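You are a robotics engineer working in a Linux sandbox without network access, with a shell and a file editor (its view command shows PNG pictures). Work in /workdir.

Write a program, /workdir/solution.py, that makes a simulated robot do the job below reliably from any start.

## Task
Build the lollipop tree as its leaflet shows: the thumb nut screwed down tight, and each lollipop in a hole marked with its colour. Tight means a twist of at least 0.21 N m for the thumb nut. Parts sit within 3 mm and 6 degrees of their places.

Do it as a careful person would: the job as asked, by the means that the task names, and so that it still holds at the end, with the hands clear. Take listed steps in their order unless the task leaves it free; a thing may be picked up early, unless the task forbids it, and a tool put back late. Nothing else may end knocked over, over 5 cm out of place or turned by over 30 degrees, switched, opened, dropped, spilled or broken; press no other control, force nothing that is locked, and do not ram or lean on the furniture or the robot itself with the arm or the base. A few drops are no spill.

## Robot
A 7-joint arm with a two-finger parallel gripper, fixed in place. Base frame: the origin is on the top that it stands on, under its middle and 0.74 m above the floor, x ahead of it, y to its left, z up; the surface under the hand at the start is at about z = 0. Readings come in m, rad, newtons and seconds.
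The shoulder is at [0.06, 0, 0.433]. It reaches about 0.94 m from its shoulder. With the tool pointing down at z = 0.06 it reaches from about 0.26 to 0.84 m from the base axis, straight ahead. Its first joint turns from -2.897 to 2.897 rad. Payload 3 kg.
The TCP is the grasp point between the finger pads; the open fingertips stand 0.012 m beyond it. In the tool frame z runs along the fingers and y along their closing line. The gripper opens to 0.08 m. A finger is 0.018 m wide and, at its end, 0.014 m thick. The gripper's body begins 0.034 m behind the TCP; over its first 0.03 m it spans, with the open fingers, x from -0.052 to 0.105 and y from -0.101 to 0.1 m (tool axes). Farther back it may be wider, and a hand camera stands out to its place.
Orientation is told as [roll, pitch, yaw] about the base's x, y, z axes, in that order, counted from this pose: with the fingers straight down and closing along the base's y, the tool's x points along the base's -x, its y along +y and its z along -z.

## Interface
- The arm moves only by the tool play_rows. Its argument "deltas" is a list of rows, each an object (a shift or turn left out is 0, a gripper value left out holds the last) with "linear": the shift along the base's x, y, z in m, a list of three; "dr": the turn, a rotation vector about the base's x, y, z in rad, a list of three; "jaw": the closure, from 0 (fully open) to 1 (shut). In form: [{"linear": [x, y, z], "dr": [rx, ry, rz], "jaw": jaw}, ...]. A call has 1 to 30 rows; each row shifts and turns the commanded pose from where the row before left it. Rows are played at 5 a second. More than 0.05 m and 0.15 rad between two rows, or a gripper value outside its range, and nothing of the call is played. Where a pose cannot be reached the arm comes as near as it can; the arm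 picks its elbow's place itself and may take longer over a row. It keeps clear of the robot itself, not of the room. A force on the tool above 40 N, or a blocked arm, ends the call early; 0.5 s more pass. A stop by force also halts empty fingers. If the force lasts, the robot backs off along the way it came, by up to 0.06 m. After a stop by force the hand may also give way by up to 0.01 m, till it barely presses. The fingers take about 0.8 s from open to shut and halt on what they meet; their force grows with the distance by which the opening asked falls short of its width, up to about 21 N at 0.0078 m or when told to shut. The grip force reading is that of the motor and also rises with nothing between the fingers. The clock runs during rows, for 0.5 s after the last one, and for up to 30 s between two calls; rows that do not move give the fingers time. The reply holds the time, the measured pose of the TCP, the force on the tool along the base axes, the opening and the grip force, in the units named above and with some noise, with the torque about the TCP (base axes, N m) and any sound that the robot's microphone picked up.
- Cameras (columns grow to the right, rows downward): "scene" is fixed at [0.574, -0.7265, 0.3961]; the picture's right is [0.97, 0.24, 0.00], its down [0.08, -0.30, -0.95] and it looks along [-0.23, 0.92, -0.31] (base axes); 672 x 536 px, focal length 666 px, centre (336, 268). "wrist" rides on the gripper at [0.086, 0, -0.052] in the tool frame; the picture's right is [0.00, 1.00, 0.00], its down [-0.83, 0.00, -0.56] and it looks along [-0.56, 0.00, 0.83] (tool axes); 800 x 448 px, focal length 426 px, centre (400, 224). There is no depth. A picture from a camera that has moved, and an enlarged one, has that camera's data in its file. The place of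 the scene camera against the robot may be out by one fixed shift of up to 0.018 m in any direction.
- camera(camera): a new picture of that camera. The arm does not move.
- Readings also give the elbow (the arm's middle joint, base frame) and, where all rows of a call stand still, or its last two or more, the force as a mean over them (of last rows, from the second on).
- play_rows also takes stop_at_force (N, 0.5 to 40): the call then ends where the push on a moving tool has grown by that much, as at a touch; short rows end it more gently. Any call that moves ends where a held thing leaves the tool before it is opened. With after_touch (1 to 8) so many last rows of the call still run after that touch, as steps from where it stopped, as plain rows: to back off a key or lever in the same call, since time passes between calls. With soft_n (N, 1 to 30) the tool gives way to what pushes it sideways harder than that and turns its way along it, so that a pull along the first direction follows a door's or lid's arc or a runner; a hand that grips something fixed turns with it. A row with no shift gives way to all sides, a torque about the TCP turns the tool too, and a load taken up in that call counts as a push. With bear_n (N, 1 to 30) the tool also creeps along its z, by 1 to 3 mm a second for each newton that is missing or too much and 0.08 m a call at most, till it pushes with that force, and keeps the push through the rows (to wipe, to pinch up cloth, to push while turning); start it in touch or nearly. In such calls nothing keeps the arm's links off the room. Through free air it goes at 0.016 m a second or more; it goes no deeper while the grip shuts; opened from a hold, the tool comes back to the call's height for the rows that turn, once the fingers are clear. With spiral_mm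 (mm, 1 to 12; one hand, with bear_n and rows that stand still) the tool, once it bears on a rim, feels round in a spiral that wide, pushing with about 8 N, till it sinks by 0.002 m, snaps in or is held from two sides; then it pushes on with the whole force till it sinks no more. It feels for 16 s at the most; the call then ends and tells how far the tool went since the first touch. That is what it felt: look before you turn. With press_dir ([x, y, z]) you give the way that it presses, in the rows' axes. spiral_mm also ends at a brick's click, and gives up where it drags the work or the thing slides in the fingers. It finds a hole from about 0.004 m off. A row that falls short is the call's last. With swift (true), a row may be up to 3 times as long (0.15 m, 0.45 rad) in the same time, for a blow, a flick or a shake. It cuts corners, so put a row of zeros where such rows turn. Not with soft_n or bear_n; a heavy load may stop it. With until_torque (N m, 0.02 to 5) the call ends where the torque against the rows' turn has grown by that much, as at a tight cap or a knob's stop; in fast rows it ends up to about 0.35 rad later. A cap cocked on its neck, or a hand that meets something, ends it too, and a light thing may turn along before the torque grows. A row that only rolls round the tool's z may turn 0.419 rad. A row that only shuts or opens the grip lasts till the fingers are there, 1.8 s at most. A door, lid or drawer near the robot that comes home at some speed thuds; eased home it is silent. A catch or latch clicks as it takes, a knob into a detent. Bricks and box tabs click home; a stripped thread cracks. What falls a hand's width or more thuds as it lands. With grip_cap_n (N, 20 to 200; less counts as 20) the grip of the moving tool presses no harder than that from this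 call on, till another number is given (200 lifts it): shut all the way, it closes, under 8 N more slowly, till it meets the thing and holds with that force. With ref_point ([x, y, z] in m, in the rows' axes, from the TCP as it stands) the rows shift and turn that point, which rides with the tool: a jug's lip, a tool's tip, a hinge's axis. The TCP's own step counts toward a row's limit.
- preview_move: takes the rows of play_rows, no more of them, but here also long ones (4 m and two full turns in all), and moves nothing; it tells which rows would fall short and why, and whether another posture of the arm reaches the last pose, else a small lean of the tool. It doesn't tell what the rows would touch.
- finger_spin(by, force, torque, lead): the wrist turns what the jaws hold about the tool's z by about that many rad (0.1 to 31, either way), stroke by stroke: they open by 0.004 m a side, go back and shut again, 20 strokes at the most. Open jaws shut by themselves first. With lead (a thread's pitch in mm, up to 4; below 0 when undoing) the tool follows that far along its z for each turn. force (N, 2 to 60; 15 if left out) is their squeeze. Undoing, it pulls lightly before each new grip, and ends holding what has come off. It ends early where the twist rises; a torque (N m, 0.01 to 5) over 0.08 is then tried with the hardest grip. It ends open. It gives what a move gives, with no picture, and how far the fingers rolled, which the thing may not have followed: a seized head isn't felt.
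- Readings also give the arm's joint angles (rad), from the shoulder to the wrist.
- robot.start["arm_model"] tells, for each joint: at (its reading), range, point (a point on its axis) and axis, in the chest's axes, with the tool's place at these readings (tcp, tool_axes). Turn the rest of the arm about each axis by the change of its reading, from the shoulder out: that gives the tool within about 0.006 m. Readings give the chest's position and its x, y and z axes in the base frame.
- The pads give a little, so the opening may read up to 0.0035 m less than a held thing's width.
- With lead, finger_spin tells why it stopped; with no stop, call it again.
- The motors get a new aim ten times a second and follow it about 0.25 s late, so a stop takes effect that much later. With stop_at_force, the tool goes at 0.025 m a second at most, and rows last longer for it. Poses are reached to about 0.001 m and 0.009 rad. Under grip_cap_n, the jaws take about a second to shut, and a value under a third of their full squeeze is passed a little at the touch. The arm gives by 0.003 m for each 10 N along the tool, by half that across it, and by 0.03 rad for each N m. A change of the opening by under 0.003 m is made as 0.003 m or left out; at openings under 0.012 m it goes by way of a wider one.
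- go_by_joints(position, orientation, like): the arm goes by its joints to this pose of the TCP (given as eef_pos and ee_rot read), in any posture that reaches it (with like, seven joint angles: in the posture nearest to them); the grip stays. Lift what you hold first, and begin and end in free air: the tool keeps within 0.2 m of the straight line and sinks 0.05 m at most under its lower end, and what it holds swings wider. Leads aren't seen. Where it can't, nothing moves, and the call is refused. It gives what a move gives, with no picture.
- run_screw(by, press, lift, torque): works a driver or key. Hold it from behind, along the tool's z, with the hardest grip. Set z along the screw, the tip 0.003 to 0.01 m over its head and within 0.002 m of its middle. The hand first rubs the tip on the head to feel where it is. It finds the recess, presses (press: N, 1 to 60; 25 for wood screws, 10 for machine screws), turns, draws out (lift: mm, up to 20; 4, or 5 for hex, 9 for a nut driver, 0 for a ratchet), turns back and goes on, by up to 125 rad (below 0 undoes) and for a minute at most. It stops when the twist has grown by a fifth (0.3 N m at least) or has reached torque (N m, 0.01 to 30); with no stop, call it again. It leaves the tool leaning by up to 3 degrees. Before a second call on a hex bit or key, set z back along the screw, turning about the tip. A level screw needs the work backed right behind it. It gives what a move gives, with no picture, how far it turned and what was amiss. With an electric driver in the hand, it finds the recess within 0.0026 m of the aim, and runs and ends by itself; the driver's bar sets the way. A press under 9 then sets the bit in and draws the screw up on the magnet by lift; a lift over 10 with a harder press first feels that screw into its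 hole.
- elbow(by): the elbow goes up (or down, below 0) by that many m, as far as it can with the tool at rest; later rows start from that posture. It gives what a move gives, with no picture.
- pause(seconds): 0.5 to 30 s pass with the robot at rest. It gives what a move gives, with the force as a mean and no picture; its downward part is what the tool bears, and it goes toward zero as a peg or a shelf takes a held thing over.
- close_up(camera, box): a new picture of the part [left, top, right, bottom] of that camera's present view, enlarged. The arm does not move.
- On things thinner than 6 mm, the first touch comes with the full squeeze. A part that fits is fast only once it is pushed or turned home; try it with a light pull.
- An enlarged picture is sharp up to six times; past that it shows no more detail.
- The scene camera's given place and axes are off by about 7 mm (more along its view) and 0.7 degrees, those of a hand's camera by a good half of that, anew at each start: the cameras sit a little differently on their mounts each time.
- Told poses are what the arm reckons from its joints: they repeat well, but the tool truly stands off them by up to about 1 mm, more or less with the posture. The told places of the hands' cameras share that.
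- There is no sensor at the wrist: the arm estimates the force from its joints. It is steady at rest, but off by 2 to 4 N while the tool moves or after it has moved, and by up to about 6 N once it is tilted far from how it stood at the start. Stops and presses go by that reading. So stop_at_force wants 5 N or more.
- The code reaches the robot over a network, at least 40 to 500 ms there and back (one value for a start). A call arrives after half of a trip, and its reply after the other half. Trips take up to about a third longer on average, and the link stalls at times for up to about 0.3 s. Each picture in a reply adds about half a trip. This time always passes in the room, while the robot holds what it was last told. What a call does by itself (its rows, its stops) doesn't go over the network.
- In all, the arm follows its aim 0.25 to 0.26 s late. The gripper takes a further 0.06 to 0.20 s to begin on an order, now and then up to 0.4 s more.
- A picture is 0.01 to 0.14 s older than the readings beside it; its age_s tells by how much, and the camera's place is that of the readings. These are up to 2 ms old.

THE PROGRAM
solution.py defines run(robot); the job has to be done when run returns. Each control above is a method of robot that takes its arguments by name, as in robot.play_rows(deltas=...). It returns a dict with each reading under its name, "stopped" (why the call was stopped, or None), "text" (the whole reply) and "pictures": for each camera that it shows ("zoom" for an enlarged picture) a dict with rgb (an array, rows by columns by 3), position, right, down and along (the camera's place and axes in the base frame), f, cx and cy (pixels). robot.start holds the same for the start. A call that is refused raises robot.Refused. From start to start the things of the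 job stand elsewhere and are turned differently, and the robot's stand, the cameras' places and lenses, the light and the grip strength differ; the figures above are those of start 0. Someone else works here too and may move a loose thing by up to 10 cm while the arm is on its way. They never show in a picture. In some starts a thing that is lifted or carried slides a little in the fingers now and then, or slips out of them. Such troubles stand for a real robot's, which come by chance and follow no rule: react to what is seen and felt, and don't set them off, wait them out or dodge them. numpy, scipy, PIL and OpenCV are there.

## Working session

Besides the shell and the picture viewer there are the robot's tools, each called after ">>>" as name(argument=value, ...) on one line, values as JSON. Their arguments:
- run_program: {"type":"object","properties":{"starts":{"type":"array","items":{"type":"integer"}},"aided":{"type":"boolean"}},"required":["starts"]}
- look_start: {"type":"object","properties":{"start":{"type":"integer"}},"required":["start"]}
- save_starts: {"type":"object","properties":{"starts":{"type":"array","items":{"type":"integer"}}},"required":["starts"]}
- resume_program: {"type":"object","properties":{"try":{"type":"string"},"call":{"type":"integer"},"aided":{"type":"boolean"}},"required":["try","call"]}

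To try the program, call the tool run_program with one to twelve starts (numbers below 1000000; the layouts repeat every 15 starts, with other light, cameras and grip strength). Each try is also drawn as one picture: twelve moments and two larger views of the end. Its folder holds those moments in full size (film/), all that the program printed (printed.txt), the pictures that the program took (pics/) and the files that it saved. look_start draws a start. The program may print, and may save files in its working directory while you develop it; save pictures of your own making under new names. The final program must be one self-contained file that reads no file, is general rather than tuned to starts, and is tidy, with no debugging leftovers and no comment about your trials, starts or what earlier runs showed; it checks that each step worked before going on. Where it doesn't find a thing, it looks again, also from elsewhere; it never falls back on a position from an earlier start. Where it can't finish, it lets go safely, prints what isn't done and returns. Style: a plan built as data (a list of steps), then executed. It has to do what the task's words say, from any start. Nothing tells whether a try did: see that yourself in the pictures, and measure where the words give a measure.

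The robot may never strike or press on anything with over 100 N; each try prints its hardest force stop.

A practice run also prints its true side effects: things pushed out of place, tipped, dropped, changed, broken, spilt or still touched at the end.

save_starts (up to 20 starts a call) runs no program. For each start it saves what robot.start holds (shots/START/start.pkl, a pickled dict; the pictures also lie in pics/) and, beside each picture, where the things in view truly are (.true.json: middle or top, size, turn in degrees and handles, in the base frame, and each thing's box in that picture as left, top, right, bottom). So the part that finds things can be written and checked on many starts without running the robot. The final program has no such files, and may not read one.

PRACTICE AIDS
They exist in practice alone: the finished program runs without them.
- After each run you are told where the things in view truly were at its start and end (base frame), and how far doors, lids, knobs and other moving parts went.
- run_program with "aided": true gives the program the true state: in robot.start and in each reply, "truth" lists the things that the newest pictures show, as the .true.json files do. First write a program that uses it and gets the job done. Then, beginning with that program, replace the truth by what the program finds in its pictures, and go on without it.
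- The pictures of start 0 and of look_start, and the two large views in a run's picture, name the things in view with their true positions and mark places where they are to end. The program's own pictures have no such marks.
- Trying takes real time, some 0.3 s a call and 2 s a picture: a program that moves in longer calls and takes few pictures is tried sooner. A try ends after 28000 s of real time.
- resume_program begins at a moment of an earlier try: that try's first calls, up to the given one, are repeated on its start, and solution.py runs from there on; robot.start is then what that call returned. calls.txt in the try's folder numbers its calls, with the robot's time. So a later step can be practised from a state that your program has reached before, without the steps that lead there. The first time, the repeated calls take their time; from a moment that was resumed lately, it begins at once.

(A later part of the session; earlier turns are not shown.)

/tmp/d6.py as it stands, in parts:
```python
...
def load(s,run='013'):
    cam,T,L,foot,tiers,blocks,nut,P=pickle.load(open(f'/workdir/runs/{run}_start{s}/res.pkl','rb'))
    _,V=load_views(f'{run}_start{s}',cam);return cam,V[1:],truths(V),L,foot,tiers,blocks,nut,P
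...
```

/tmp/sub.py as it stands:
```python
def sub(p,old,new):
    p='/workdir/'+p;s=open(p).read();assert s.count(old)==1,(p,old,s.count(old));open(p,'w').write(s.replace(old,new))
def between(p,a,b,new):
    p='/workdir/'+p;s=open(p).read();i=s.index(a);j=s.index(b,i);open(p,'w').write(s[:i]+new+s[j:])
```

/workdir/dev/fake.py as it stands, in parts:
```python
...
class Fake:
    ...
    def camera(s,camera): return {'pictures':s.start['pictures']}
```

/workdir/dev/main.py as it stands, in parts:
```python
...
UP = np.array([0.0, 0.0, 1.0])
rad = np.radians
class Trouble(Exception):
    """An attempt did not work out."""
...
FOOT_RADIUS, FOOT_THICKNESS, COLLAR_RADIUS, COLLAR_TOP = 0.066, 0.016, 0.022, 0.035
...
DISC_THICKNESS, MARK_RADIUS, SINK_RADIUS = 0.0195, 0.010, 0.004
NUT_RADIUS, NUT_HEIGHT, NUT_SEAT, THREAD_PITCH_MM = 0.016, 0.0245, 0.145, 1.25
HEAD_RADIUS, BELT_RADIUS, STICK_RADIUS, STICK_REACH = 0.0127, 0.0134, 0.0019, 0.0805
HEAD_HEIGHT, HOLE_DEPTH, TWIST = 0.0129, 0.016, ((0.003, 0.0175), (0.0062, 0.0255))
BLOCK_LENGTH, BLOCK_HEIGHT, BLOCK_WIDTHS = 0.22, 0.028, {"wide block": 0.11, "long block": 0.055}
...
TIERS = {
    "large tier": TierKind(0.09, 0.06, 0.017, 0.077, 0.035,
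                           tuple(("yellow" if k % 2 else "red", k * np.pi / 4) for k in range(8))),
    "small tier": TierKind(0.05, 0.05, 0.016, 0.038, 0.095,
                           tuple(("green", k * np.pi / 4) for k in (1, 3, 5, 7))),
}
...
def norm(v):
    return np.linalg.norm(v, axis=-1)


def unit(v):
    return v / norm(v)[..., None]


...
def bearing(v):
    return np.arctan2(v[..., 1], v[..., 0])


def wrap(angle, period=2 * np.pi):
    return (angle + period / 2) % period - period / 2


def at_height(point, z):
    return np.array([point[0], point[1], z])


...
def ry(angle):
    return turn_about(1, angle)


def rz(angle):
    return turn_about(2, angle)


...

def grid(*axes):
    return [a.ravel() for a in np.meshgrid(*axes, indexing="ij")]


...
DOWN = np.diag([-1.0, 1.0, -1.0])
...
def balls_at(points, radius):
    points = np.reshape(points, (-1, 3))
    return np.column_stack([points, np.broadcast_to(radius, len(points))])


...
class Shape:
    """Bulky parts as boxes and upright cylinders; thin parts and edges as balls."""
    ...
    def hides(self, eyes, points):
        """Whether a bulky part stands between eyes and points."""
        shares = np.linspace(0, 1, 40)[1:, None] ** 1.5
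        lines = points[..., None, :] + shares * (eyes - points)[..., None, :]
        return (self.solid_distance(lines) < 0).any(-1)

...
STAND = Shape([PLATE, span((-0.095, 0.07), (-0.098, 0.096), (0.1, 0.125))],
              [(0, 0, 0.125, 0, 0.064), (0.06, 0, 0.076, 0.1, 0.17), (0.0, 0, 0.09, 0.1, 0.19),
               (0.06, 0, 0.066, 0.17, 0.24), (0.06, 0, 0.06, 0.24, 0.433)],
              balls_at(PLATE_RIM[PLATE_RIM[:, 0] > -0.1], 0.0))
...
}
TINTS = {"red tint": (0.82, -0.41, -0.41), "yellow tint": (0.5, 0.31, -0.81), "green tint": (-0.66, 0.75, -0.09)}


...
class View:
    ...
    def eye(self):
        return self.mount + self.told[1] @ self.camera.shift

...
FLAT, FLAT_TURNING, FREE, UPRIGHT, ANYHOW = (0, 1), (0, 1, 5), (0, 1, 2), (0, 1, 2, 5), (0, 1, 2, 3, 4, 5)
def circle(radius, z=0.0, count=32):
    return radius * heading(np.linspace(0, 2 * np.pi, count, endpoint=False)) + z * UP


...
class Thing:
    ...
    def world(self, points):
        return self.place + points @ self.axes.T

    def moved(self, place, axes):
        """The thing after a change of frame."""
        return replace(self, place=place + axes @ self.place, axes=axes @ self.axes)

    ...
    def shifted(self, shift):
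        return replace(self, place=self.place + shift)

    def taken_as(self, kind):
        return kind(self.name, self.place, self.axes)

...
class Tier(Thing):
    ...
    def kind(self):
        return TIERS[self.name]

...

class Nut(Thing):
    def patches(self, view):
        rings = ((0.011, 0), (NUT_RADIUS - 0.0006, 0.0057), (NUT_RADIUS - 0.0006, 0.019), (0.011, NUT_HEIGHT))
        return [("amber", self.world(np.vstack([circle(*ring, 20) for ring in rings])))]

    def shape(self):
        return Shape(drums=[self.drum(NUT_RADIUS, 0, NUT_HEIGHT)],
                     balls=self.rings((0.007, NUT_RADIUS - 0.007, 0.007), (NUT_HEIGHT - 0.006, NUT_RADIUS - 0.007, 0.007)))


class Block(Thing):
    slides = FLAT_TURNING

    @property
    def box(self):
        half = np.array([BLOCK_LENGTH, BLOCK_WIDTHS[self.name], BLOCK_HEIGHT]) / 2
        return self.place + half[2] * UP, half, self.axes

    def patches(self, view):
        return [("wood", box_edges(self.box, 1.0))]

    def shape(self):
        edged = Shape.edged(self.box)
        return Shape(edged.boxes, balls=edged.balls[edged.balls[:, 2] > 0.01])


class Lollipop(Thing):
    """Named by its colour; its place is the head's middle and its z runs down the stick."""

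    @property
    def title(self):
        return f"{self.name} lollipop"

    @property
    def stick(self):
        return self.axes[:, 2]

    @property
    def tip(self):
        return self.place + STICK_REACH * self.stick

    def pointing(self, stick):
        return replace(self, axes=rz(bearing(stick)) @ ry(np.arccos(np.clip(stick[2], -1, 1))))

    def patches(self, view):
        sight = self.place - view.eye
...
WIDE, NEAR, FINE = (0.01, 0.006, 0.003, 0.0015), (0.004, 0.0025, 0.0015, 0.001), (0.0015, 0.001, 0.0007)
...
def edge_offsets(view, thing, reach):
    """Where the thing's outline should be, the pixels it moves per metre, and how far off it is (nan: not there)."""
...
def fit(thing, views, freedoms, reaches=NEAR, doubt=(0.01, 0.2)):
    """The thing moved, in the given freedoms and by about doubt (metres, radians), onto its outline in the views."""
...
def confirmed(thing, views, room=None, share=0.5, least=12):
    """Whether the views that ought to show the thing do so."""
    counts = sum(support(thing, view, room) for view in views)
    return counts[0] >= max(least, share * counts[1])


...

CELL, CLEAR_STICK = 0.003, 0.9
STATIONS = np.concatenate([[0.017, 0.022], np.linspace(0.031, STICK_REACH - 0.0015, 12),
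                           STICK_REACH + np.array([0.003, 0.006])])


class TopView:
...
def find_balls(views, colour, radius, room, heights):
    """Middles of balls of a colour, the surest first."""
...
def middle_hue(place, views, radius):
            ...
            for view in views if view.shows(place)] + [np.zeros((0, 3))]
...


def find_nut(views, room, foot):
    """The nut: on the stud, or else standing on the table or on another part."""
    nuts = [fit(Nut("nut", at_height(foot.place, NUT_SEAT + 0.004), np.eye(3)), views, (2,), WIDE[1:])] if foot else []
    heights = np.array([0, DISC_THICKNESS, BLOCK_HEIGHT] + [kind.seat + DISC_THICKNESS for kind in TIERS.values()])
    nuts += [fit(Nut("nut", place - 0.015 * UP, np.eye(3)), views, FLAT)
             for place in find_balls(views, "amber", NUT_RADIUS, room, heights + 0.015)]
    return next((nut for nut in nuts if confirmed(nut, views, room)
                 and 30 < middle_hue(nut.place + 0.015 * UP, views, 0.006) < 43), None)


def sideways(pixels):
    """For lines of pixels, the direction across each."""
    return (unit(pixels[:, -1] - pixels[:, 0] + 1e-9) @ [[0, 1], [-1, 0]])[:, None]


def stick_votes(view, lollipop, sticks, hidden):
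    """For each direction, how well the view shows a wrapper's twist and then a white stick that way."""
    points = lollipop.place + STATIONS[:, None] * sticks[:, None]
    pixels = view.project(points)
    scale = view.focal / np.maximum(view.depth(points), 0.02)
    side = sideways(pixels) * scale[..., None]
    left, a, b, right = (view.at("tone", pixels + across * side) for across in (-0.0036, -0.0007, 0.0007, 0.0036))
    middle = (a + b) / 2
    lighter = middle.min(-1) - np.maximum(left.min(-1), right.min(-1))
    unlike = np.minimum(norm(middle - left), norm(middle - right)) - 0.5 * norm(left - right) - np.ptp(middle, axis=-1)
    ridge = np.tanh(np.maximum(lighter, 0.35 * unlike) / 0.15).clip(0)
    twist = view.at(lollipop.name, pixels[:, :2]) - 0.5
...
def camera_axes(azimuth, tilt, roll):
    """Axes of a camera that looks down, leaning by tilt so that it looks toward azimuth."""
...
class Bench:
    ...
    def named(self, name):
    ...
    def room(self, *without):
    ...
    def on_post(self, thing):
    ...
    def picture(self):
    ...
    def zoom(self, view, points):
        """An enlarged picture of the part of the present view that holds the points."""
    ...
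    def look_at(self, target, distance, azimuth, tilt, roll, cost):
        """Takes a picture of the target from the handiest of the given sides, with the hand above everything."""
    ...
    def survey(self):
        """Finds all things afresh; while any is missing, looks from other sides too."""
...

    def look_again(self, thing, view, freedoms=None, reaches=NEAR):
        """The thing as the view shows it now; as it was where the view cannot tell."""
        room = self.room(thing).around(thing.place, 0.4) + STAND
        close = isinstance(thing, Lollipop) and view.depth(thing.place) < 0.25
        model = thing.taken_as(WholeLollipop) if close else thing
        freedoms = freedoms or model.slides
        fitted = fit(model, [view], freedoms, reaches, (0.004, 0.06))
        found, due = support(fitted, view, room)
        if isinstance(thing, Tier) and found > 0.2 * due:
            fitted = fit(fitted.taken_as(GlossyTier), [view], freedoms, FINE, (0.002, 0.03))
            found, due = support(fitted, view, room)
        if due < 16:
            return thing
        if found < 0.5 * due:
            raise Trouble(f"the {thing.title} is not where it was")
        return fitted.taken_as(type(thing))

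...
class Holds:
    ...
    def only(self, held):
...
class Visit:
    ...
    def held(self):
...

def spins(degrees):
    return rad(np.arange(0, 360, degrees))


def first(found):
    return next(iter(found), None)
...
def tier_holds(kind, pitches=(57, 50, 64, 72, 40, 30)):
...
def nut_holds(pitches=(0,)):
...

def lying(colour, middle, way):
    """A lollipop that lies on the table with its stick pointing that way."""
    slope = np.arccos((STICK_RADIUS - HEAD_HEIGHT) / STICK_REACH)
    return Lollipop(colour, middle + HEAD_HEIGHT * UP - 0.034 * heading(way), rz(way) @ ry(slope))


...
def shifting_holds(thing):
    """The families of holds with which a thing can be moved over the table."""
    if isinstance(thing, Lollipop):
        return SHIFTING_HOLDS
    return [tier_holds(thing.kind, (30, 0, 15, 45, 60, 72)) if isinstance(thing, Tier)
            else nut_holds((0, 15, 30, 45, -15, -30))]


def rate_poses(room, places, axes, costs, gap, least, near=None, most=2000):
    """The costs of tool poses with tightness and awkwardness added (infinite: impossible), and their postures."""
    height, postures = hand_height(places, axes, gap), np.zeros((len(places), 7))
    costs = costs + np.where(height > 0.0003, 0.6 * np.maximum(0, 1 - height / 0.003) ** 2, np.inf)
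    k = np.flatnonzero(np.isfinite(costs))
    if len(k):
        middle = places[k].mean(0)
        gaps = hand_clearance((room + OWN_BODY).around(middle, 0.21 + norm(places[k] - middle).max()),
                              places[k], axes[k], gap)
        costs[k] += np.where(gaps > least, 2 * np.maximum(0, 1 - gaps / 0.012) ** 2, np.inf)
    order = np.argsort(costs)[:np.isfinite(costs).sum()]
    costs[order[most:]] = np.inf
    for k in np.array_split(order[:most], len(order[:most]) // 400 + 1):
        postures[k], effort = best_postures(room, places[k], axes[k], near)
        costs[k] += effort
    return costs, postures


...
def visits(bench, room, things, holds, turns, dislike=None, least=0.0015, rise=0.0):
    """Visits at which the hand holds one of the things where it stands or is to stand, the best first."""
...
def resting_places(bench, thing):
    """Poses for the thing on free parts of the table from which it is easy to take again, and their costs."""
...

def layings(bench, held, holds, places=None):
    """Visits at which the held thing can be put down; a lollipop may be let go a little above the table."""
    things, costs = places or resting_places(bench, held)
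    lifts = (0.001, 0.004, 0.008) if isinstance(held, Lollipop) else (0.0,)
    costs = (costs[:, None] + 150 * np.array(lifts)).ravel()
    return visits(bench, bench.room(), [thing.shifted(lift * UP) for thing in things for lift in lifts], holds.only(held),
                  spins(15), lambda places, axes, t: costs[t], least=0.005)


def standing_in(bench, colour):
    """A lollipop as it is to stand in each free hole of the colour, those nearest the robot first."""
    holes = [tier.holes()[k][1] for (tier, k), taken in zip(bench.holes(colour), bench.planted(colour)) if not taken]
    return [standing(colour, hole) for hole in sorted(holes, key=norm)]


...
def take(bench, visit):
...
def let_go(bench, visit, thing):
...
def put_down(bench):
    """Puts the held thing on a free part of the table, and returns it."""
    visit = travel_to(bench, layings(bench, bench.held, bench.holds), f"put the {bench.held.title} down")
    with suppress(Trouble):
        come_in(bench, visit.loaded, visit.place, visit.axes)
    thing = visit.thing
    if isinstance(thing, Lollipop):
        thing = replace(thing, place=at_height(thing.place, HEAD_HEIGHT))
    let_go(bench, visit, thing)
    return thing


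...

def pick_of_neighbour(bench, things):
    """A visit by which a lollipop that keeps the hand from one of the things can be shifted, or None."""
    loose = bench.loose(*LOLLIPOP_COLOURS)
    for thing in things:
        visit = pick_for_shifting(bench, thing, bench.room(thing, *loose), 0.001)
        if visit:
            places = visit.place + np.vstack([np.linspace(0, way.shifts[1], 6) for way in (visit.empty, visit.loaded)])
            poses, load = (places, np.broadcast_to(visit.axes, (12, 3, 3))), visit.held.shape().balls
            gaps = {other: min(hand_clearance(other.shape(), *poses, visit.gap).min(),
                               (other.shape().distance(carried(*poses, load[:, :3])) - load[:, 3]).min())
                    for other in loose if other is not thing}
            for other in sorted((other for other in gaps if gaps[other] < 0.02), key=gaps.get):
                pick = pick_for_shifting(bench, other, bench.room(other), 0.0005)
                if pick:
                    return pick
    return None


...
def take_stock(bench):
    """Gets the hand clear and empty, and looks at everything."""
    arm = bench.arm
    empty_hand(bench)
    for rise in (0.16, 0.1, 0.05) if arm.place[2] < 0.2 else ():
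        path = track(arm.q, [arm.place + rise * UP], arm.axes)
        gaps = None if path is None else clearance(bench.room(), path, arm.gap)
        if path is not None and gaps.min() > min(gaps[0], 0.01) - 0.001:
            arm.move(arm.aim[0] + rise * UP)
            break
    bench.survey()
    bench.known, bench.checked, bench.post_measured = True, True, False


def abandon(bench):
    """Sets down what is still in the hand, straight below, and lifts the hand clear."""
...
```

```bash
cd /workdir/dev; for f in trace_.py wrapper.py build.sh ev.sh at.sh g5.py g6.py sub.py sim.py; do echo "=== $f"; cat $f; done; ls ../runs | tail -30
```

```text
=== trace_.py
"""development wrapper: logs calls, prints steps, compares with the truth when aided"""
import sys,time,pickle,traceback,copy; sys.path.insert(0,'/workdir/dev')
import main as M
from main import *
np.set_printoptions(precision=4,suppress=True,linewidth=220)
def desc(v):
    h=v.held;return '%s %s c%.1f gap%d a%d f%d off%s legs%d/%d'%(v.thing.name,v.thing.place,v.cost,v.gap*1e3,np.degrees(np.arctan2(h.axes[0,2],h.axes[2,2])),np.degrees(np.arcsin(h.axes[1,2])),(h.place*1e3).round().astype(int),len(v.empty.shifts)-1,len(v.loaded.shifts)-1)
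class Spy:
    def __init__(s,robot,limit):
        s.robot=robot;s.start=robot.start;s.Refused=robot.Refused;s.log=[('start',{},robot.start)];s.n=0;s.limit=limit;s.states=[]
    def __getattr__(s,n):
        def f(**k):
            s.n+=1
            if s.n>s.limit: raise KeyboardInterrupt('call limit')
            try: r=getattr(s.robot,n)(**k)
            except s.Refused as e:
                print('   #',s.n,n,'REFUSED',e);s.log.append((n,k,str(e)));raise
            s.log.append((n,k,r))
            if 'eef_pos' in r:
                o={a:b for a,b in k.items() if a not in('deltas','like','position','orientation')}
                if 'deltas' in k:o['rows']=len(k['deltas']);o.update({'jaw':round(d['jaw'],2) for d in k['deltas'] if 'jaw' in d})
                extra=[l for l in r['text'].split('\n') if not l.startswith(('chest','elbow','joint','clock','eef_pos','ee_rot','ft_force','moment','finger_gap','grip_force','stops so far','mean force'))]
                print('   #',s.n,n,o,'t%.0f'%r['clock'],np.array(r['eef_pos']),'F',np.round(r['ft_force'],1),'g',r['finger_gap'],' | '.join(extra))
            else: print('   #',s.n,n)
            return r
        return f
def show(x):
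    if isinstance(x,Visit): return desc(x)
    if isinstance(x,Lollipop): return '%s %s>%s'%(x.name,x.place,x.stick.round(3))
    if isinstance(x,Thing): return '%s %s yaw%.1f tilt%.1f'%(x.name,x.place,np.degrees(x.yaw),np.degrees(np.arccos(min(1,x.axes[2,2]))))
    if isinstance(x,(str,float,np.floating,bool)): return str(x if not isinstance(x,(float,np.floating)) else round(float(x),4))
    if isinstance(x,np.ndarray) and x.size<8: return str(x)
    return ''
def hook(owner,name,spy,state=False):
    f=getattr(owner,name)
    def w(*a,**k):
        if state and spy.bench is not None:
            b=spy.bench;spy.states.append((spy.n,name,pickle.dumps({key:val for key,val in vars(b).items() if key!='arm'}|{'aim':b.arm.aim,'level':b.arm.level})))
        print('>',name,'@%d'%spy.n,*filter(None,map(show,(*a,*k.values()))));t0=time.process_time()
        r=f(*a,**k);dt=time.process_time()-t0
        if show(r) or dt>3: print('<',name,show(r),'%.1fs'%dt)
        if name=='find_held_lollipop': print('  votes',np.round(M.DEBUG[-2:],2))
        if name=='survey':
            for t in a[0].things: print('     ',show(t))
        return r
    setattr(owner,name,w)
NAMES='approach take carry press_down let_go put_down shift slide_foot make_room_for better_site measure_post find_post measure_held_tier feel_for_post put_tip_in spin_nut find_held_lollipop pick_for_planting abandon'.split()
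def run(robot,limit=1500,resume=None):
    spy=Spy(robot,limit);spy.bench=None;out=sys.stdout;sys.stdout=open('trace.txt','w')
    for n in NAMES:
        if hasattr(M,n): hook(M,n,spy)
    for n in ('survey','look_again','follow_tree'): hook(Bench,n,spy)
    def stepper(step):
        def act(b):
            spy.states.append((spy.n,step.goal,pickle.dumps({key:val for key,val in vars(b).items() if key!='arm'}|{'aim':b.arm.aim,'level':b.arm.level})))
            print('=====',step.goal,'@%d'%spy.n);return step.act(b)
        return replace(step,act=act)
    M.PLAN[:]=[stepper(s) for s in M.PLAN]
    init=Bench.__init__
    def init2(b,r):
        spy.bench=b
        if resume is None: return init(b,r)
        import glob
        st=[x for x in pickle.load(open(glob.glob('/workdir/runs/'+resume[0])[0]+'/states.pkl','rb')) if x[0]==resume[1]][-1]
        d=pickle.loads(st[2]);b.arm=Arm(r);b.arm.set_level(d.pop('level'));b.arm.aim=d.pop('aim');vars(b).update(d);spy.n=resume[1]
    Bench.__init__=init2
    try: M.run(spy)
    except BaseException: traceback.print_exc(file=sys.stdout)
    finally:
        sys.stdout.close();sys.stdout=out;print(open('trace.txt').read().strip().split('\n')[-1][:300])
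        pickle.dump(spy.log,open('log.pkl','wb'));pickle.dump(spy.states,open('states.pkl','wb'))
=== wrapper.py
import sys; sys.path.insert(0,'/workdir/dev')
import trace_ as T
def run(robot): T.run(robot,limit=1500)
=== build.sh
#!/bin/bash
cat /workdir/src/[a-z]_*.py > /workdir/dev/main.py
=== ev.sh
#!/bin/bash
# events of a run
for d in /workdir/runs/$1*; do [ -f $d/trace.txt ] && mv $d/trace.txt $d/printed.txt; echo "## $(basename $d): $(grep -c '^   #' $d/printed.txt) calls, $(grep -c '^> shift @' $d/printed.txt) shifts, $(grep -c '^> survey' $d/printed.txt) surveys, $(grep '^< press_down' $d/printed.txt | awk '$3>0.0075' | wc -l) misses"
awk '/^   # /{n=$2} /looking again|^Not done|^The tree|Error|Traceback|KeyboardInt/{print "   @" n, $0}' $d/printed.txt | cut -c1-200; done
=== at.sh
#!/bin/bash
# lines of a run between two calls
awk -v a=$2 -v b=$3 '/^   # /{n=$2} n>=a && n<=b' /workdir/runs/$1/printed.txt | sed -e 's/; the commanded pose now.*//' -e "s/'stop_at_force'/saf/" -e 's/play_rows//' -e 's/the force on the tool changed by as much as was asked/touch/' | cut -c1-${4:-170}
=== g5.py
import sys; sys.path.insert(0,'/workdir/dev')
from off import *
run=sys.argv[1];cam,V=load_views(run);V={v.n:v for v in V}
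ns=[int(a) for a in sys.argv[2:]]
ims=[]
for n in ns:
    im=V[n].rgb[:,:,::-1].copy();cv2.putText(im,str(n),(5,30),0,1,(255,0,255),2);ims.append(im)
sheet(ims,2,scale=.8 if len(ims)>1 else 1)
=== g6.py
import sys; sys.path.insert(0,'/workdir/dev')
from off import *
def views(run):
    S=pickle.load(open(f'/workdir/runs/{run}/states.pkl','rb'))
    cam=pickle.loads(S[-1][2])['camera'];bal=cam.balance
    cam,V=load_views(run,cam);cam.balance=bal;return {v.n:v for v in V},S
def crop(v,p,r=.024,size=400,pts=None):
    c=v.project(p);h=r*v.focal/v.depth(p);s=size/2/h
    im=cv2.warpAffine(v.rgb[:,:,::-1],np.array([[s,0,size/2-s*(c[0]-.5)-.5],[0,s,size/2-s*(c[1]-.5)-.5]]),(size,size),flags=cv2.INTER_CUBIC)
    if pts is not None:
        for q in (v.project(pts)-c)*s+size/2: cv2.circle(im,(int(q[0]),int(q[1])),1,(255,0,255),-1)
    cv2.putText(im,str(v.n),(3,20),0,.6,(255,0,255),1)
    return im
if __name__=='__main__':
    V,S=views('024_start49');ims=[]
    R=((0.0095,0),(0.0095,0.0057),(0.0155,0.0057),(0.0155,0.019),(0.0125,NUT_HEIGHT),(0.004,0))
    for n,p,up in ((152,(0.3892,-0.4819),1),(210,(0.469,0.2015),0),(275,(0.3268,-0.1539),0),(288,(0.4674,0.2002),0),(346,(0.3795,0.2542),0),(284,(0.4685,0.2029),0)):
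        t=Nut('nut',at_height(p,0 if up else NUT_HEIGHT),np.eye(3) if up else DOWN);t=fit(t,[V[n]],FLAT)
        ims.append(crop(V[n],t.world(.012*UP),pts=t.world(np.vstack([circle(*r,24) for r in R]))))
    sheet(ims,3)
=== sub.py
def sub(p,old,new):
    p='/workdir/'+p;s=open(p).read();assert s.count(old)==1,(p,old,s.count(old));open(p,'w').write(s.replace(old,new))
def between(p,a,b,new):
    p='/workdir/'+p;s=open(p).read();i=s.index(a);j=s.index(b,i);open(p,'w').write(s[:i]+new+s[j:])
=== sim.py
"""runs the real steps against a kinematic fake with perfect perception"""
import sys; sys.path.insert(0,'/workdir/dev')
import main as M
from main import *
import pickle,time
from fake import Fake
np.set_printoptions(precision=2,suppress=True,linewidth=220)
def desc(v):
    h=v.held;return '%s %s c%.1f gap%d a%d f%d off%s legs%d/%d'%(v.thing.name,v.thing.place,v.cost,v.gap*1e3,np.degrees(np.arctan2(h.axes[0,2],h.axes[2,2])),np.degrees(np.arcsin(h.axes[1,2])),(h.place*1e3).round().astype(int),len(v.empty.shifts)-1,len(v.loaded.shifts)-1)
class V:
    def __init__(s,b): s.hand=b.arm.place,b.arm.axes;s.eye=b.arm.place+b.arm.axes@b.camera.seat
class Stop(Exception): pass
def scatter(b,seed,count=6):
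    """moves some loose things by up to 10 cm"""
    rng=np.random.default_rng(seed);loose=[t for t in b.things if not isinstance(t,Block) and t.place[2]<.02]
    for k in rng.permutation(len(loose))[:count]:
        t=loose[k];room=b.room(t)+STAND
        for _ in range(50):
            m=replace(t,place=t.place+rng.uniform(.03,.1)*heading(rng.uniform(0,7)),axes=rz(rng.normal(0,.5))@t.axes);B=m.shape().balls
            if (room.distance(B[:,:3])-B[:,3]).min()>.003 and room.distance(m.place+.01*UP)>getattr(m,'radius')*isinstance(m,(Tier,Foot)) and STAND.solid_distance(at_height(m.place,.08))>.03+.08*isinstance(m,(Tier,Foot)) and norm(m.place)<.85 and ((m.place-b.leaflet[0])@rz(b.leaflet[1]))[1]<.1:
                t.place,t.axes=m.place,m.axes;break
def simulate(s,verbose):
    R=Fake(s%15);b=Bench(R);b.camera,b.leaflet,b.things=pickle.load(open(f'/workdir/dev/bench{s%15}.pkl','rb'));b.surveys=1
    for t in b.things:
        if isinstance(t,Lollipop): t.axes=t.pointing(t.stick).axes
    if s>=15: scatter(b,s)
    st=dict(w=0,shift=0,surv=-2,high=0,worst=0,slide=0,noway=0)
    def survey(self):
        st['surv']+=1
        if st['surv']>7: raise Stop
    Bench.survey=survey;Bench.picture=lambda self:V(self);Bench.look_again=lambda self,t,*a,**k:t
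    M.find_held_lollipop=lambda v,h:h;M.measure_held_tier=lambda b:None;M.measure_post=lambda b:None
    def grip(self,gap): self.gap=R.gap=gap or st['w']
    Arm.grip=grip
    def press(b,place,*a):
        z=place[2]+(0.008 if b.held.name=='nut' else 0);b.arm.move(at_height(b.arm.aim[0],z));return z-place[2]
    M.press_down=press
    def spin(**k): r=R.reply();r['stopped']='torque';return r
    R.finger_spin=spin
    def take(b,v):
        st['w']=v.holds.width
        if verbose>1 or (verbose and v.cost>5): print('  ',s,'take',desc(v),flush=True)
        return ORIG['take'](b,v)
    def shift(b,v):
        st['shift']+=1
        if verbose: print('  ',s,'shift',desc(v),flush=True)
        return ORIG['shift'](b,v)
    def carry(b,o):
        n=len(R.trace);v=ORIG['carry'](b,o);z=tool_pose(np.array(R.trace[n-1:]))[0][:,2].max();st['high']+=z>.35;st['worst']=max(st['worst'],v.cost)
        if verbose>1 or (verbose and v.cost>5): print('  ',s,'carry',desc(v),'z %.2f'%z,flush=True)
        return v
    def slide_foot(b,site):
        f=b.find('foot');st['slide']+=1
        if verbose: print('  ',s,'slide',f.place,site.place,'%.1f -> %.1f'%(site_cost(b,f),site_cost(b,site)))
        return ORIG['slide_foot'](b,site)
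    def find_route(*a):
        r=ORIG['find_route'](*a)
        if r is None: st['noway']+=1;pickle.dump(a,open(f'/tmp/route{s}.pkl','wb'))
        return r
    M.take,M.shift,M.carry,M.slide_foot,M.find_route=take,shift,carry,slide_foot,find_route
    Bench.__new__=lambda cls,r:b;init=Bench.__init__;Bench.__init__=lambda *a:None
    t0=time.time()
    try: M.run(R)
    except Stop: pass
    Bench.__init__=init;Bench.__new__=lambda cls,*a:object.__new__(cls)
    undone=[x.goal for x in PLAN[1:-1] if not x.done(b)]
    if undone: pickle.dump((b.things,b.arm.q,b.setbacks),open(f'/tmp/fail{s}.pkl','wb'))
    st.pop('w');print(s,'BAD '+undone[0] if undone else 'ok',' '.join('%s %.3g'%x for x in st.items()),'calls',R.n,'%.0fs'%(time.time()-t0),flush=True)
    return b
ORIG={n:getattr(M,n) for n in ('take','shift','carry','slide_foot','find_route')}
if __name__=='__main__':
    for s in map(int,sys.argv[2:]): simulate(s,int(sys.argv[1]))
012_start11
012_start12
012_start13
012_start14
012_start8
012_start9
013_start0
013_start14
013_start9
014_start8
015_start8
016_start16
016_start20
016_start24
017_start24
018_start24
019_start20
020_start20
021_start30
021_start32
021_start33
021_start39
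022_start30
023_start8
024_start46
024_start49
024_start50
024_start51
024_start52
024_start53
```

```bash
cd /workdir/dev; ./ev.sh 024_start49; ./at.sh 024_start49 150 235 200 | grep -v go_by_joints | head -120
```

```text
## 024_start49: 377 calls, 7 shifts, 8 surveys, 4 misses
   @69 room round the foot: the small tier is not where it was; looking again
   @155 the thumb nut screwed down: the hand was stopped on its way out; looking again
   @185 the thumb nut screwed down: the nut did not settle on the stud; looking again
   @254 the thumb nut screwed down: the nut is not where it was; looking again
   @291 the thumb nut screwed down: the hand was stopped on its way out; looking again
   @321 the thumb nut screwed down: the nut did not settle on the stud; looking again
   @355 the thumb nut screwed down: the nut did not settle on the stud; looking again
   @377 Not done: the thumb nut screwed down; the thumb nut tight; green lollipop 1 in its hole; green lollipop 2 in its hole; green lollipop 3 in its hole; green lollipop 4 in its hole; red lollipop 
   # 152 camera
> look_again @152 nut [ 0.3898 -0.4818  0.    ] yaw0.0 tilt0.0
< look_again nut [ 0.3892 -0.4819  0.    ] yaw0.0 tilt0.0 0.0s
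   # 153  {saf: 8, 'rows': 3} t288 [ 0.3891 -0.4818  0.0176] F [ 1.  -0.3 -1.2] g 0.052 
< approach nut [ 0.3892 -0.4819  0.    ] yaw0.0 tilt0.0 0.2s
   # 154  {'rows': 1, 'jaw': 1.0} t290 [ 0.3891 -0.4817  0.0176] F [ 1.1 -0.4 -1.4] g 0.0306 
   # 155  {'rows': 4} t291 [ 0.371  -0.4849  0.0853] F [-0.3 -0.8 -0.4] g 0.0 stopped in row 4: the held thing left the tool; the commanded pose is now the measured one
the thumb nut screwed down: the hand was stopped on its way out; looking again
===== the parts found @155
   # 156  {'rows': 1} t292 [ 0.3711 -0.485   0.0852] F [-0.1 -0.8 -0.3] g 0.0 
> abandon @156
   # 157  {'rows': 7} t294 [ 0.3712 -0.4847  0.2453] F [-0.1 -2.1 -1.8] g 0.0 
> survey @157
   # 159 camera
   # 162 camera
   # 165 camera
   # 167 camera
   # 170 camera
   # 172 camera
< survey  4.4s
      foot [ 0.3836 -0.0598  0.    ] yaw-45.2 tilt0.0
      large tier [ 0.3836 -0.0598  0.035 ] yaw-45.2 tilt0.0
      small tier [ 0.3841 -0.0595  0.095 ] yaw-135.0 tilt0.0
      wide block [ 0.2496 -0.2791  0.    ] yaw-135.1 tilt0.0
      long block [0.6283 0.0632 0.    ] yaw35.7 tilt0.0
      green [ 0.6368 -0.059   0.0129]>[ 0.581  0.803 -0.137]
      green [ 0.1367 -0.1853  0.0129]>[-0.342 -0.93  -0.135]
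      green [ 0.0758 -0.1538  0.0129]>[-0.938 -0.321 -0.134]
      green [0.2693 0.0386 0.0129]>[ 0.156 -0.979 -0.127]
      red [0.3236 0.1022 0.0129]>[-0.387 -0.912 -0.135]
      red [ 0.1833 -0.4786  0.0129]>[-0.426  0.894 -0.137]
      red [ 0.0634 -0.3473  0.0129]>[ 0.73  -0.669 -0.138]
      red [ 0.7914 -0.0374  0.0129]>[-0.938 -0.319 -0.137]
      yellow [0.6627 0.2423 0.0129]>[-0.504  0.853 -0.137]
      yellow [-0.0127 -0.2731  0.0129]>[-0.991 -0.015 -0.135]
      yellow [0.4985 0.3608 0.0129]>[-0.855  0.501 -0.137]
      yellow [ 0.8109 -0.0092  0.0129]>[ 0.603 -0.786 -0.137]
      nut [ 0.3747 -0.4297  0.    ] yaw0.0 tilt0.0
===== the thumb nut screwed down @172
> take @172 nut [ 0.3747 -0.4297  0.    ] c3.0 gap52 a180 f0 off[ 0  0 16] legs2/1
> approach @172 nut [ 0.3747 -0.4297  0.    ] c3.0 gap52 a180 f0 off[ 0  0 16] legs2/1
   # 173  {'rows': 1, 'jaw': 0.35} t321 [ 0.4105 -0.1886  0.3488] F [ 2.4 -2.4 -0.9] g 0.052 
   # 176 camera
> look_again @176 nut [ 0.3747 -0.4297  0.    ] yaw0.0 tilt0.0
< look_again nut [ 0.3748 -0.4303  0.    ] yaw0.0 tilt0.0 0.0s
   # 177  {saf: 8, 'rows': 6} t331 [ 0.3744 -0.4298  0.0175] F [ 0.  -1.3 -0.5] g 0.052 
< approach nut [ 0.3748 -0.4303  0.    ] yaw0.0 tilt0.0 0.1s
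   # 178  {'rows': 1, 'jaw': 1.0} t333 [ 0.3745 -0.4297  0.0175] F [ 0.  -1.3 -0.5] g 0.0303 
   # 179  {'rows': 8} t335 [ 0.3747 -0.4301  0.168 ] F [-0.5  0.1 -1.7] g 0.0303 
> carry @179
< carry nut [ 0.3836 -0.0598  0.145 ] c1.4 gap52 a-179 f0 off[ 0  0 16] legs1/1 0.2s
   # 182 camera
> follow_tree @182 small tier [ 0.3841 -0.0595  0.095 ] yaw-135.0 tilt0.0
> look_again @182 small tier [ 0.3841 -0.0595  0.095 ] yaw-135.0 tilt0.0
< look_again small tier [ 0.3846 -0.0599  0.0946] yaw-134.9 tilt0.0 0.0s
< follow_tree small tier [ 0.3846 -0.0599  0.0946] yaw-134.9 tilt0.0 0.0s
   # 183  {saf: 8, 'rows': 1} t341 [ 0.385  -0.0601  0.1814] F [-0.4 -1.4 -2.6] g 0.0303 
> press_down @183 [ 0.3846 -0.0601  0.1611] 0.002
   # 184  {saf: 6, 'rows': 13} t342 [ 0.3852 -0.0598  0.1755] F [ 1.4 -0.9 -0.5] g 0.0303 stopped in row 5: touch
< press_down 0.013 0.0s
> feel_for_post @184
   # 185  {'bear_n': 10, 'spiral_mm': 4, 'press_dir': [0, 0, -1], 'rows': 5} t359 [ 0.3865 -0.0602  0.1754] F [-1.7  0.7  5.6] g 0.0303 the tool went since the first touch: [0.0014, -0.0005, -0.0001]
the thumb nut screwed down: the nut did not settle on the stud; looking again
===== the parts found @185
   # 186  {saf: 10, 'rows': 2} t361 [ 0.3841 -0.0601  0.2028] F [ 0.  -1.1 -2.9] g 0.0303 
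> put_down @186
   # 189  {saf: 8, 'rows': 4} t369 [0.4698 0.2014 0.0176] F [ 1.6 -1.4 -1.3] g 0.0303 stopped in row 4: touch
> let_go @189 nut [0.4694 0.2017 0.    ] c0.5 gap52 a-179 f0 off[ 0  0 16] legs1/1 nut [0.4694 0.2017 0.    ] yaw0.0 tilt0.0
   # 190  {'rows': 1, 'jaw': 0.35} t370 [0.4698 0.2014 0.0176] F [ 1.7 -1.4 -0.9] g 0.0524 
   # 191  {'rows': 4} t372 [0.4695 0.2014 0.0876] F [ 1.  -1.2 -1.3] g 0.0524 
< put_down nut [0.4694 0.2017 0.    ] yaw0.0 tilt0.0 0.3s
> abandon @191
   # 192  {'rows': 7} t374 [0.4693 0.2012 0.248 ] F [ 0.4 -0.9 -2.1] g 0.0524 
> survey @192
   # 195 camera
   # 198 camera
   # 200 camera
   # 202 camera
   # 204 camera
   # 207 camera
< survey  4.6s
      foot [ 0.3838 -0.0599  0.    ] yaw-135.2 tilt0.0
      large tier [ 0.3838 -0.0599  0.035 ] yaw-135.2 tilt0.0
      small tier [ 0.3843 -0.0596  0.095 ] yaw-134.8 tilt0.0
      wide block [ 0.2495 -0.279   0.    ] yaw-135.1 tilt0.0
      long block [0.6284 0.0631 0.    ] yaw35.8 tilt0.0
      green [ 0.6371 -0.059   0.0129]>[ 0.572  0.809 -0.135]
      green [ 0.1364 -0.1855  0.0129]>[-0.341 -0.93  -0.136]
      green [ 0.0755 -0.1539  0.0129]>[-0.937 -0.323 -0.137]
      green [0.2693 0.0387 0.0129]>[ 0.156 -0.979 -0.134]
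      red [ 0.1831 -0.4788  0.0129]>[-0.428  0.893 -0.136]
      red [0.3238 0.102  0.0129]>[-0.387 -0.912 -0.136]
      red [ 0.0633 -0.3477  0.0129]>[ 0.733 -0.667 -0.136]
      red [ 0.7917 -0.0374  0.0129]>[-0.937 -0.321 -0.137]
      yellow [-0.0128 -0.2734  0.0129]>[-0.99  -0.016 -0.137]
      yellow [0.6627 0.2423 0.0129]>[-0.505  0.852 -0.137]
      yellow [0.4984 0.3607 0.0129]>[-0.854  0.499 -0.148]
      yellow [ 0.8113 -0.0093  0.0129]>[ 0.602 -0.787 -0.137]
      nut [0.4687 0.2025 0.    ] yaw0.0 tilt0.0
===== the thumb nut screwed down @207
> take @207 nut [0.4687 0.2025 0.    ] c1.1 gap52 a180 f0 off[ 0  0 16] legs1/1
> approach @207 nut [0.4687 0.2025 0.    ] c1.1 gap52 a180 f0 off[ 0  0 16] legs1/1
   # 208  {'rows': 1, 'jaw': 0.35} t399 [0.2869 0.0549 0.3486] F [-1.2  0.8 -2.6] g 0.0524 
   # 210 camera
> look_again @210 nut [0.4687 0.2025 0.    ] yaw0.0 tilt0.0
< look_again nut [0.469  0.2015 0.    ] yaw0.0 tilt0.0 0.0s
   # 211  {saf: 8, 'rows': 3} t406 [0.4694 0.2021 0.0176] F [ 0.5 -1.3 -1.3] g 0.0524 
< approach nut [0.469  0.2015 0.    ] yaw0.0 tilt0.0 0.1s
   # 212  {'rows': 1, 'jaw': 1.0} t407 [0.4692 0.202  0.0174] F [ 0.9 -0.8 -1.3] g 0.0309 
   # 213  {'rows': 5} t409 [0.4684 0.2016 0.0973] F [ 1.1 -1.4  0. ] g 0.0309 
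> carry @213
< carry nut [ 0.3838 -0.0599  0.145 ] c1.1 gap52 a-179 f0 off[ 0  0 16] legs1/1 0.2s
   # 216 camera
> follow_tree @216 small tier [ 0.3843 -0.0596  0.095 ] yaw-134.8 tilt0.0
> look_again @216 small tier [ 0.3843 -0.0596  0.095 ] yaw-134.8 tilt0.0
< look_again small tier [ 0.3849 -0.0598  0.0948] yaw-134.9 tilt0.0 0.0s
< follow_tree small tier [ 0.3849 -0.0598  0.0948] yaw-134.9 tilt0.0 0.0s
   # 217  {saf: 8, 'rows': 1} t414 [ 0.385  -0.0593  0.1815] F [ 1.7 -0.4 -1.6] g 0.0309 
> press_down @217 [ 0.3849 -0.0594  0.161 ] 0.002
   # 218  {saf: 6, 'rows': 13} t416 [ 0.3852 -0.0593  0.1752] F [ 0.8 -0.9 -1.8] g 0.0309 stopped in row 5: touch
```

```bash
cd /workdir/dev; cat off.py; cat exp_nut.py | head -50
```

```text
import sys; sys.path.insert(0,'/workdir/dev')
from main import *
import pickle,glob,time
np.set_printoptions(precision=4,suppress=True,linewidth=200)
def load_views(run,cam=None):
    L=pickle.load(open(glob.glob(f'/workdir/runs/{run}')[0]+'/log.pkl','rb'));V=[];P=[]
    for i,e in enumerate(L):
        n,k,r=e[:3]
        if not isinstance(r,dict):continue
        if 'eef_pos' in r: st=r
        elif len(e)>3: st=e[3]
        for c,p in (r.get('pictures') or {}).items():
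            if c=='wrist' or (c=='zoom' and k.get('camera')=='wrist'):
                hand=np.array(st['eef_pos']),Rotation.from_euler('xyz',st['ee_rot']).as_matrix()@DOWN
                cam=cam or Camera(p,*hand)
                v=View(cam,p,hand,st['finger_gap']);v.kind=c;v.truth=r.get('truth');v.n=i;v.q=np.array(st['joint angles']);V.append(v);P.append(p)
    cam.balance_on(V[1:6])
    return cam,V
def draw(v,pts,col=(255,0,255),im=None,r=1):
    im=v.rgb[:,:,::-1].copy() if im is None else im
    for p in v.project(np.reshape(pts,(-1,3))):
        if abs(p).max()<5000: cv2.circle(im,(int(p[0]*16-8),int(p[1]*16-8)),r*16,col,-1,cv2.LINE_AA,4)
    return im
def sheet(ims,cols,out='/workdir/dev/t.png',scale=1):
    ims=[cv2.resize(i,None,fx=scale,fy=scale,interpolation=cv2.INTER_AREA) for i in ims]
    ims+= [ims[0]*0]*(-len(ims)%cols)
    cv2.imwrite(out,np.vstack([np.hstack(ims[i:i+cols]) for i in range(0,len(ims),cols)]))
def survey(s): return load_views(f'01[12]_start{s}')
def truths(V):
    T={}
    for v in V:
        for t in v.truth or []: T[(t['name'],tuple(t['centre']))]=t
    return list(T.values())
import numpy as np
def run(robot):
    def pic():
        r=robot.camera(camera='wrist');T={t['name']:t for t in r['truth']}
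        return ' '.join('%s %s z%s'%(k[-4:],T[k]['yaw'],T[k]['centre'][2]) for k in ('thumb nut','large tier') if k in T)
    print(pic())
    for k,tq in enumerate((0.08,0.15,0.2,0.25,0.3,0.3,0.35,0.4,0.5)):
        r=robot.finger_spin(by=15.6 if k==0 else 0.7,force=15,torque=tq,lead=1.25)
        print(tq,r['text'].split('fingers rolled')[-1].replace('\n',' | ')[:45],r['joint angles'][6],pic())
```

```bash
cd /workdir/dev; cat > /tmp/e1.py <<'EOF'
from sub import *
sub('src/a_head.py','''NUT_RADIUS, NUT_HEIGHT, NUT_SEAT, THREAD_PITCH_MM = 0.016, 0.0245, 0.145, 1.25
''','''NUT_RADIUS, NUT_MIDDLE, NUT_SEAT, BORE_RADIUS, THREAD_PITCH_MM = 0.0165, 0.0135, 0.145, 0.004, 1.25
NUT_PROFILE = (0.011, 0.0), (0.0155, 0.0075), (0.0155, 0.0205), (0.011, 0.0245)
''')
sub('src/a_head.py','''def grid(*axes):''','''def spins(degrees):
    return rad(np.arange(0, 360, degrees))


def grid(*axes):''')
sub('src/h_plan.py','''def spins(degrees):
    return rad(np.arange(0, 360, degrees))


''','')
sub('src/d_sight.py','''TINTS = {"red tint": (0.82, -0.41, -0.41), "yellow tint": (0.5, 0.31, -0.81), "green tint": (-0.66, 0.75, -0.09)}
''','''TINTS = {  # directions in the logarithms of red, green and blue
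    "red tint": (0.82, -0.41, -0.41), "yellow tint": (0.5, 0.31, -0.81), "green tint": (-0.66, 0.75, -0.09),
    "shade": (-0.58, -0.58, -0.58),
}
''')
sub('src/e_things.py','''    def taken_as(self, kind):''','''    def pointing(self, axis):
        return replace(self, axes=rz(bearing(axis)) @ ry(np.arccos(np.clip(axis[2], -1, 1))))

    def taken_as(self, kind):''')
sub('src/e_things.py','''    def pointing(self, stick):
        return replace(self, axes=rz(bearing(stick)) @ ry(np.arccos(np.clip(stick[2], -1, 1))))

''','')
between('src/e_things.py','class Nut(Thing):','class Block(Thing):','''class Nut(Thing):
    """Its place is the mouth of its bore, and its z runs to its closed top."""

    @property
    def middle(self):
        return self.world(NUT_MIDDLE * UP)

    @property
    def hull(self):
        return self.world(np.vstack([circle(*ring, 24) for ring in NUT_PROFILE]))

    @property
    def upright(self):
        return self.axes[2, 2] > np.cos(rad(20))

    def resting_on(self, spot):
        return self.shifted(spot - at_height(self.middle, self.hull[:, 2].min()))

    def leaning(self, leans):
        """The nut on the same spot, leaning by each of the angles (degrees) to all sides."""
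        spot = at_height(self.middle, self.hull[:, 2].min())
        return [replace(self, axes=rz(way) @ ry(rad(lean))).resting_on(spot)
                for lean in leans for way in spins(45 if lean % 180 else 360)]

    def patches(self, view):
        return [("amber", self.hull)]

    def shape(self):
        return Shape(balls=balls_at(self.middle, NUT_RADIUS))


class WholeNut(Nut):
    """The nut in an enlarged picture, where its bore shows too if it faces the camera."""

    def patches(self, view):
        facing = unit(self.place - view.eye) @ self.axes[:, 2] > 0.3
        return [("yellow tint", self.hull)] + [("shade", self.world(circle(BORE_RADIUS, count=24)))] * int(facing)


''')
between('src/f_find.py','def find_nut(views','def sideways(','''def find_nut(views, room, foot):
    """The nut: on the stud, or else on the table or on another part, where it is taken to be upright."""
    nuts = [fit(Nut("nut", at_height(foot.place, NUT_SEAT + 0.004), np.eye(3)), views, (2,), WIDE[1:])] if foot else []
    nuts += [fit(Nut("nut", place - NUT_MIDDLE * UP, np.eye(3)), views, FLAT)
             for place in find_balls(views, "amber", NUT_RADIUS, room, LEVELS + NUT_MIDDLE)]
    return next((nut for nut in nuts if confirmed(nut, views, room, share=0.4)
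                 and 30 < middle_hue(nut.middle, views, 0.006) < 43), None)


def nut_votes(view, nut):
    """How closely a view shows the nut's outlines, allowing for a small error of the camera."""
    _, slopes, offsets = edge_offsets(view, fit(nut, [view], FREE, FINE[1:], (0.0005, 0)), 0.0015)
    return (np.exp(-(np.nan_to_num(offsets / norm(slopes), nan=1) / 0.0006) ** 2) - 0.4).sum()


def find_lean(views, nut):
    """The nut as it lies, from enlarged pictures."""
    nuts = [fit(start, views, ANYHOW, NEAR, (0.002, 0.3)) for start in nut.taken_as(WholeNut).leaning(RESTING_LEANS)]
    best = max(nuts, key=lambda fitted: sum(nut_votes(view, fitted) for view in views))
    if not confirmed(best, views, share=0.4):
        raise Trouble("the nut is not where it was")
    nut = best.taken_as(Nut).pointing(UP if best.upright else best.axes[:, 2])
    return nut.resting_on(at_height(best.middle, LEVELS[np.abs(LEVELS + NUT_MIDDLE - best.middle[2]).argmin()]))


''')
sub('src/f_find.py','''CELL, CLEAR_STICK = 0.003, 0.9
''','''CELL, CLEAR_STICK = 0.003, 0.9
LEVELS = np.array([0, FOOT_THICKNESS, DISC_THICKNESS, BLOCK_HEIGHT,
                   *(kind.seat + DISC_THICKNESS for kind in TIERS.values())])  # on which the nut can lie
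RESTING_LEANS = 0, 57, 90, 134, 180  # of the nut, in degrees
''')
sub('src/g_bench.py','''    def look_again(self, thing''','''    def inspect_nut(self, nut):
        """Looks at the loose nut from three sides, and notes how it lies."""
        azimuth, tilt, roll = grid(spins(30), rad([20, 35]), spins(30))
        eyes = nut.middle - 0.39 * camera_axes(azimuth, tilt, roll)[..., 2]
        cost, views = 5.0 * (self.room(nut) + STAND).hides(eyes, nut.middle) - 4 * tilt, []
        for side in bearing(nut.place) + rad([-120, 0, 120]):
            with suppress(NoWay):
                view = self.look_at(nut.middle, 0.39, azimuth, tilt, roll, cost + 1.5 * np.abs(wrap(azimuth - side)))
                views.append(self.zoom(view, nut.middle + circle(0.03)))
        if views:
            seen = find_lean(views, nut)
            nut.place, nut.axes = seen.place, seen.axes

    def look_again(self, thing''')
sub('src/h_plan.py','''def lying(colour''','''def turning_holds():
    """Holds on the nut's middle from any side of its axis; the nearer to its top, the better it can be stood up."""
    pitch, k = grid(rad(np.arange(-170, 181, 10)), np.arange(3))
    axes, offsets = np.swapaxes(ry(pitch) @ DOWN, 1, 2), np.array([(0, 0, 0.002), (-0.003, 0, 0.004), (0.003, 0, 0.004)])
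    return replace(nut_holds(), places=offsets[k] - NUT_MIDDLE * axes[..., 2], axes=axes,
                   costs=3 * np.abs(pitch) + 0.3 * (k > 0))


def lying(colour''')
between('src/h_plan.py','''    return [tier_holds(thing.kind, (30, 0''','def rate_poses','''    if isinstance(thing, Tier):
        return [tier_holds(thing.kind, (30, 0, 15, 45, 60, 72))]
    return [nut_holds((0, 15, 30, 45, -15, -30)) if thing.upright else turning_holds()]


''')
between('src/h_plan.py','def layings(','def standing_in','''def ways_to_leave(thing):
    """Poses in which a thing may be let go on its resting place, each with how much it is disliked."""
    if isinstance(thing, Lollipop):
        return [(thing.shifted(lift * UP), 150 * lift) for lift in (0.001, 0.004, 0.008)]
    if isinstance(thing, Nut):
        return [(nut, 0.07 * lean) for lean in (0, 20, 60, 90, 105) for nut in thing.leaning([lean])]
    return [(thing, 0.0)]


def layings(bench, held, holds, places=None):
    """Visits at which the held thing can be put down."""
    ways = [(way, cost + dislike) for thing, cost in zip(*places or resting_places(bench, held))
            for way, dislike in ways_to_leave(thing)]
    things, costs = zip(*ways)
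    return visits(bench, bench.room(), things, holds.only(held), spins(15),
                  lambda places, axes, t: np.array(costs)[t], least=0.005)


''')
between('src/i_hand.py','''    thing = visit.thing
    if isinstance(thing, Lollipop):''','def pick_of_neighbour','''    thing = visit.thing if isinstance(visit.thing, Nut) else bench.held.moved(visit.place, visit.axes)
    if isinstance(thing, Lollipop):
        thing = replace(thing, place=at_height(thing.place, HEAD_HEIGHT))
    let_go(bench, visit, thing)
    return thing


def shift(bench, visit):
    """Moves a thing to where it is easy to take."""
    take(bench, visit)
    thing = put_down(bench)
    seen = bench.look_again(thing, bench.picture(), reaches=WIDE)
    thing.place, thing.axes = seen.place, seen.axes
    if isinstance(thing, Nut):
        bench.inspect_nut(thing)


''')
sub('src/i_hand.py','''    bench.survey()
''','''    bench.survey()
    for nut in bench.named("nut"):
        if not bench.on_post(nut):
            bench.inspect_nut(nut)
''')
EOF
python3 /tmp/e1.py && ./build.sh && grep -n "NUT_HEIGHT\|NUT_RADIUS" main.py; python3 -c "
import pickle,glob
L=pickle.load(open(glob.glob('/workdir/runs/012_start8')[0]+'/log.pkl','rb'))
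print([t for t in L[0][2].get('truth',[]) if 'nut' in t['name']])
import json
print([t for t in json.load(open(glob.glob('/workdir/shots/0/pics/*scene*.true.json')[0])) if 'nut' in str(t)])
"
```

```text
30:NUT_RADIUS, NUT_MIDDLE, NUT_SEAT, BORE_RADIUS, THREAD_PITCH_MM = 0.0165, 0.0135, 0.145, 0.004, 1.25
985:        return Shape(balls=balls_at(self.middle, NUT_RADIUS))
1315:             for place in find_balls(views, "amber", NUT_RADIUS, room, LEVELS + NUT_MIDDLE)]
[{'name': 'thumb nut', 'centre': [0.548, -0.367, 0.013], 'size': [0.032, 0.032, 0.026], 'yaw': 77.0, 'tilt': 0, 'foot_top_z': [0.0, 0.026]}]
[]
```

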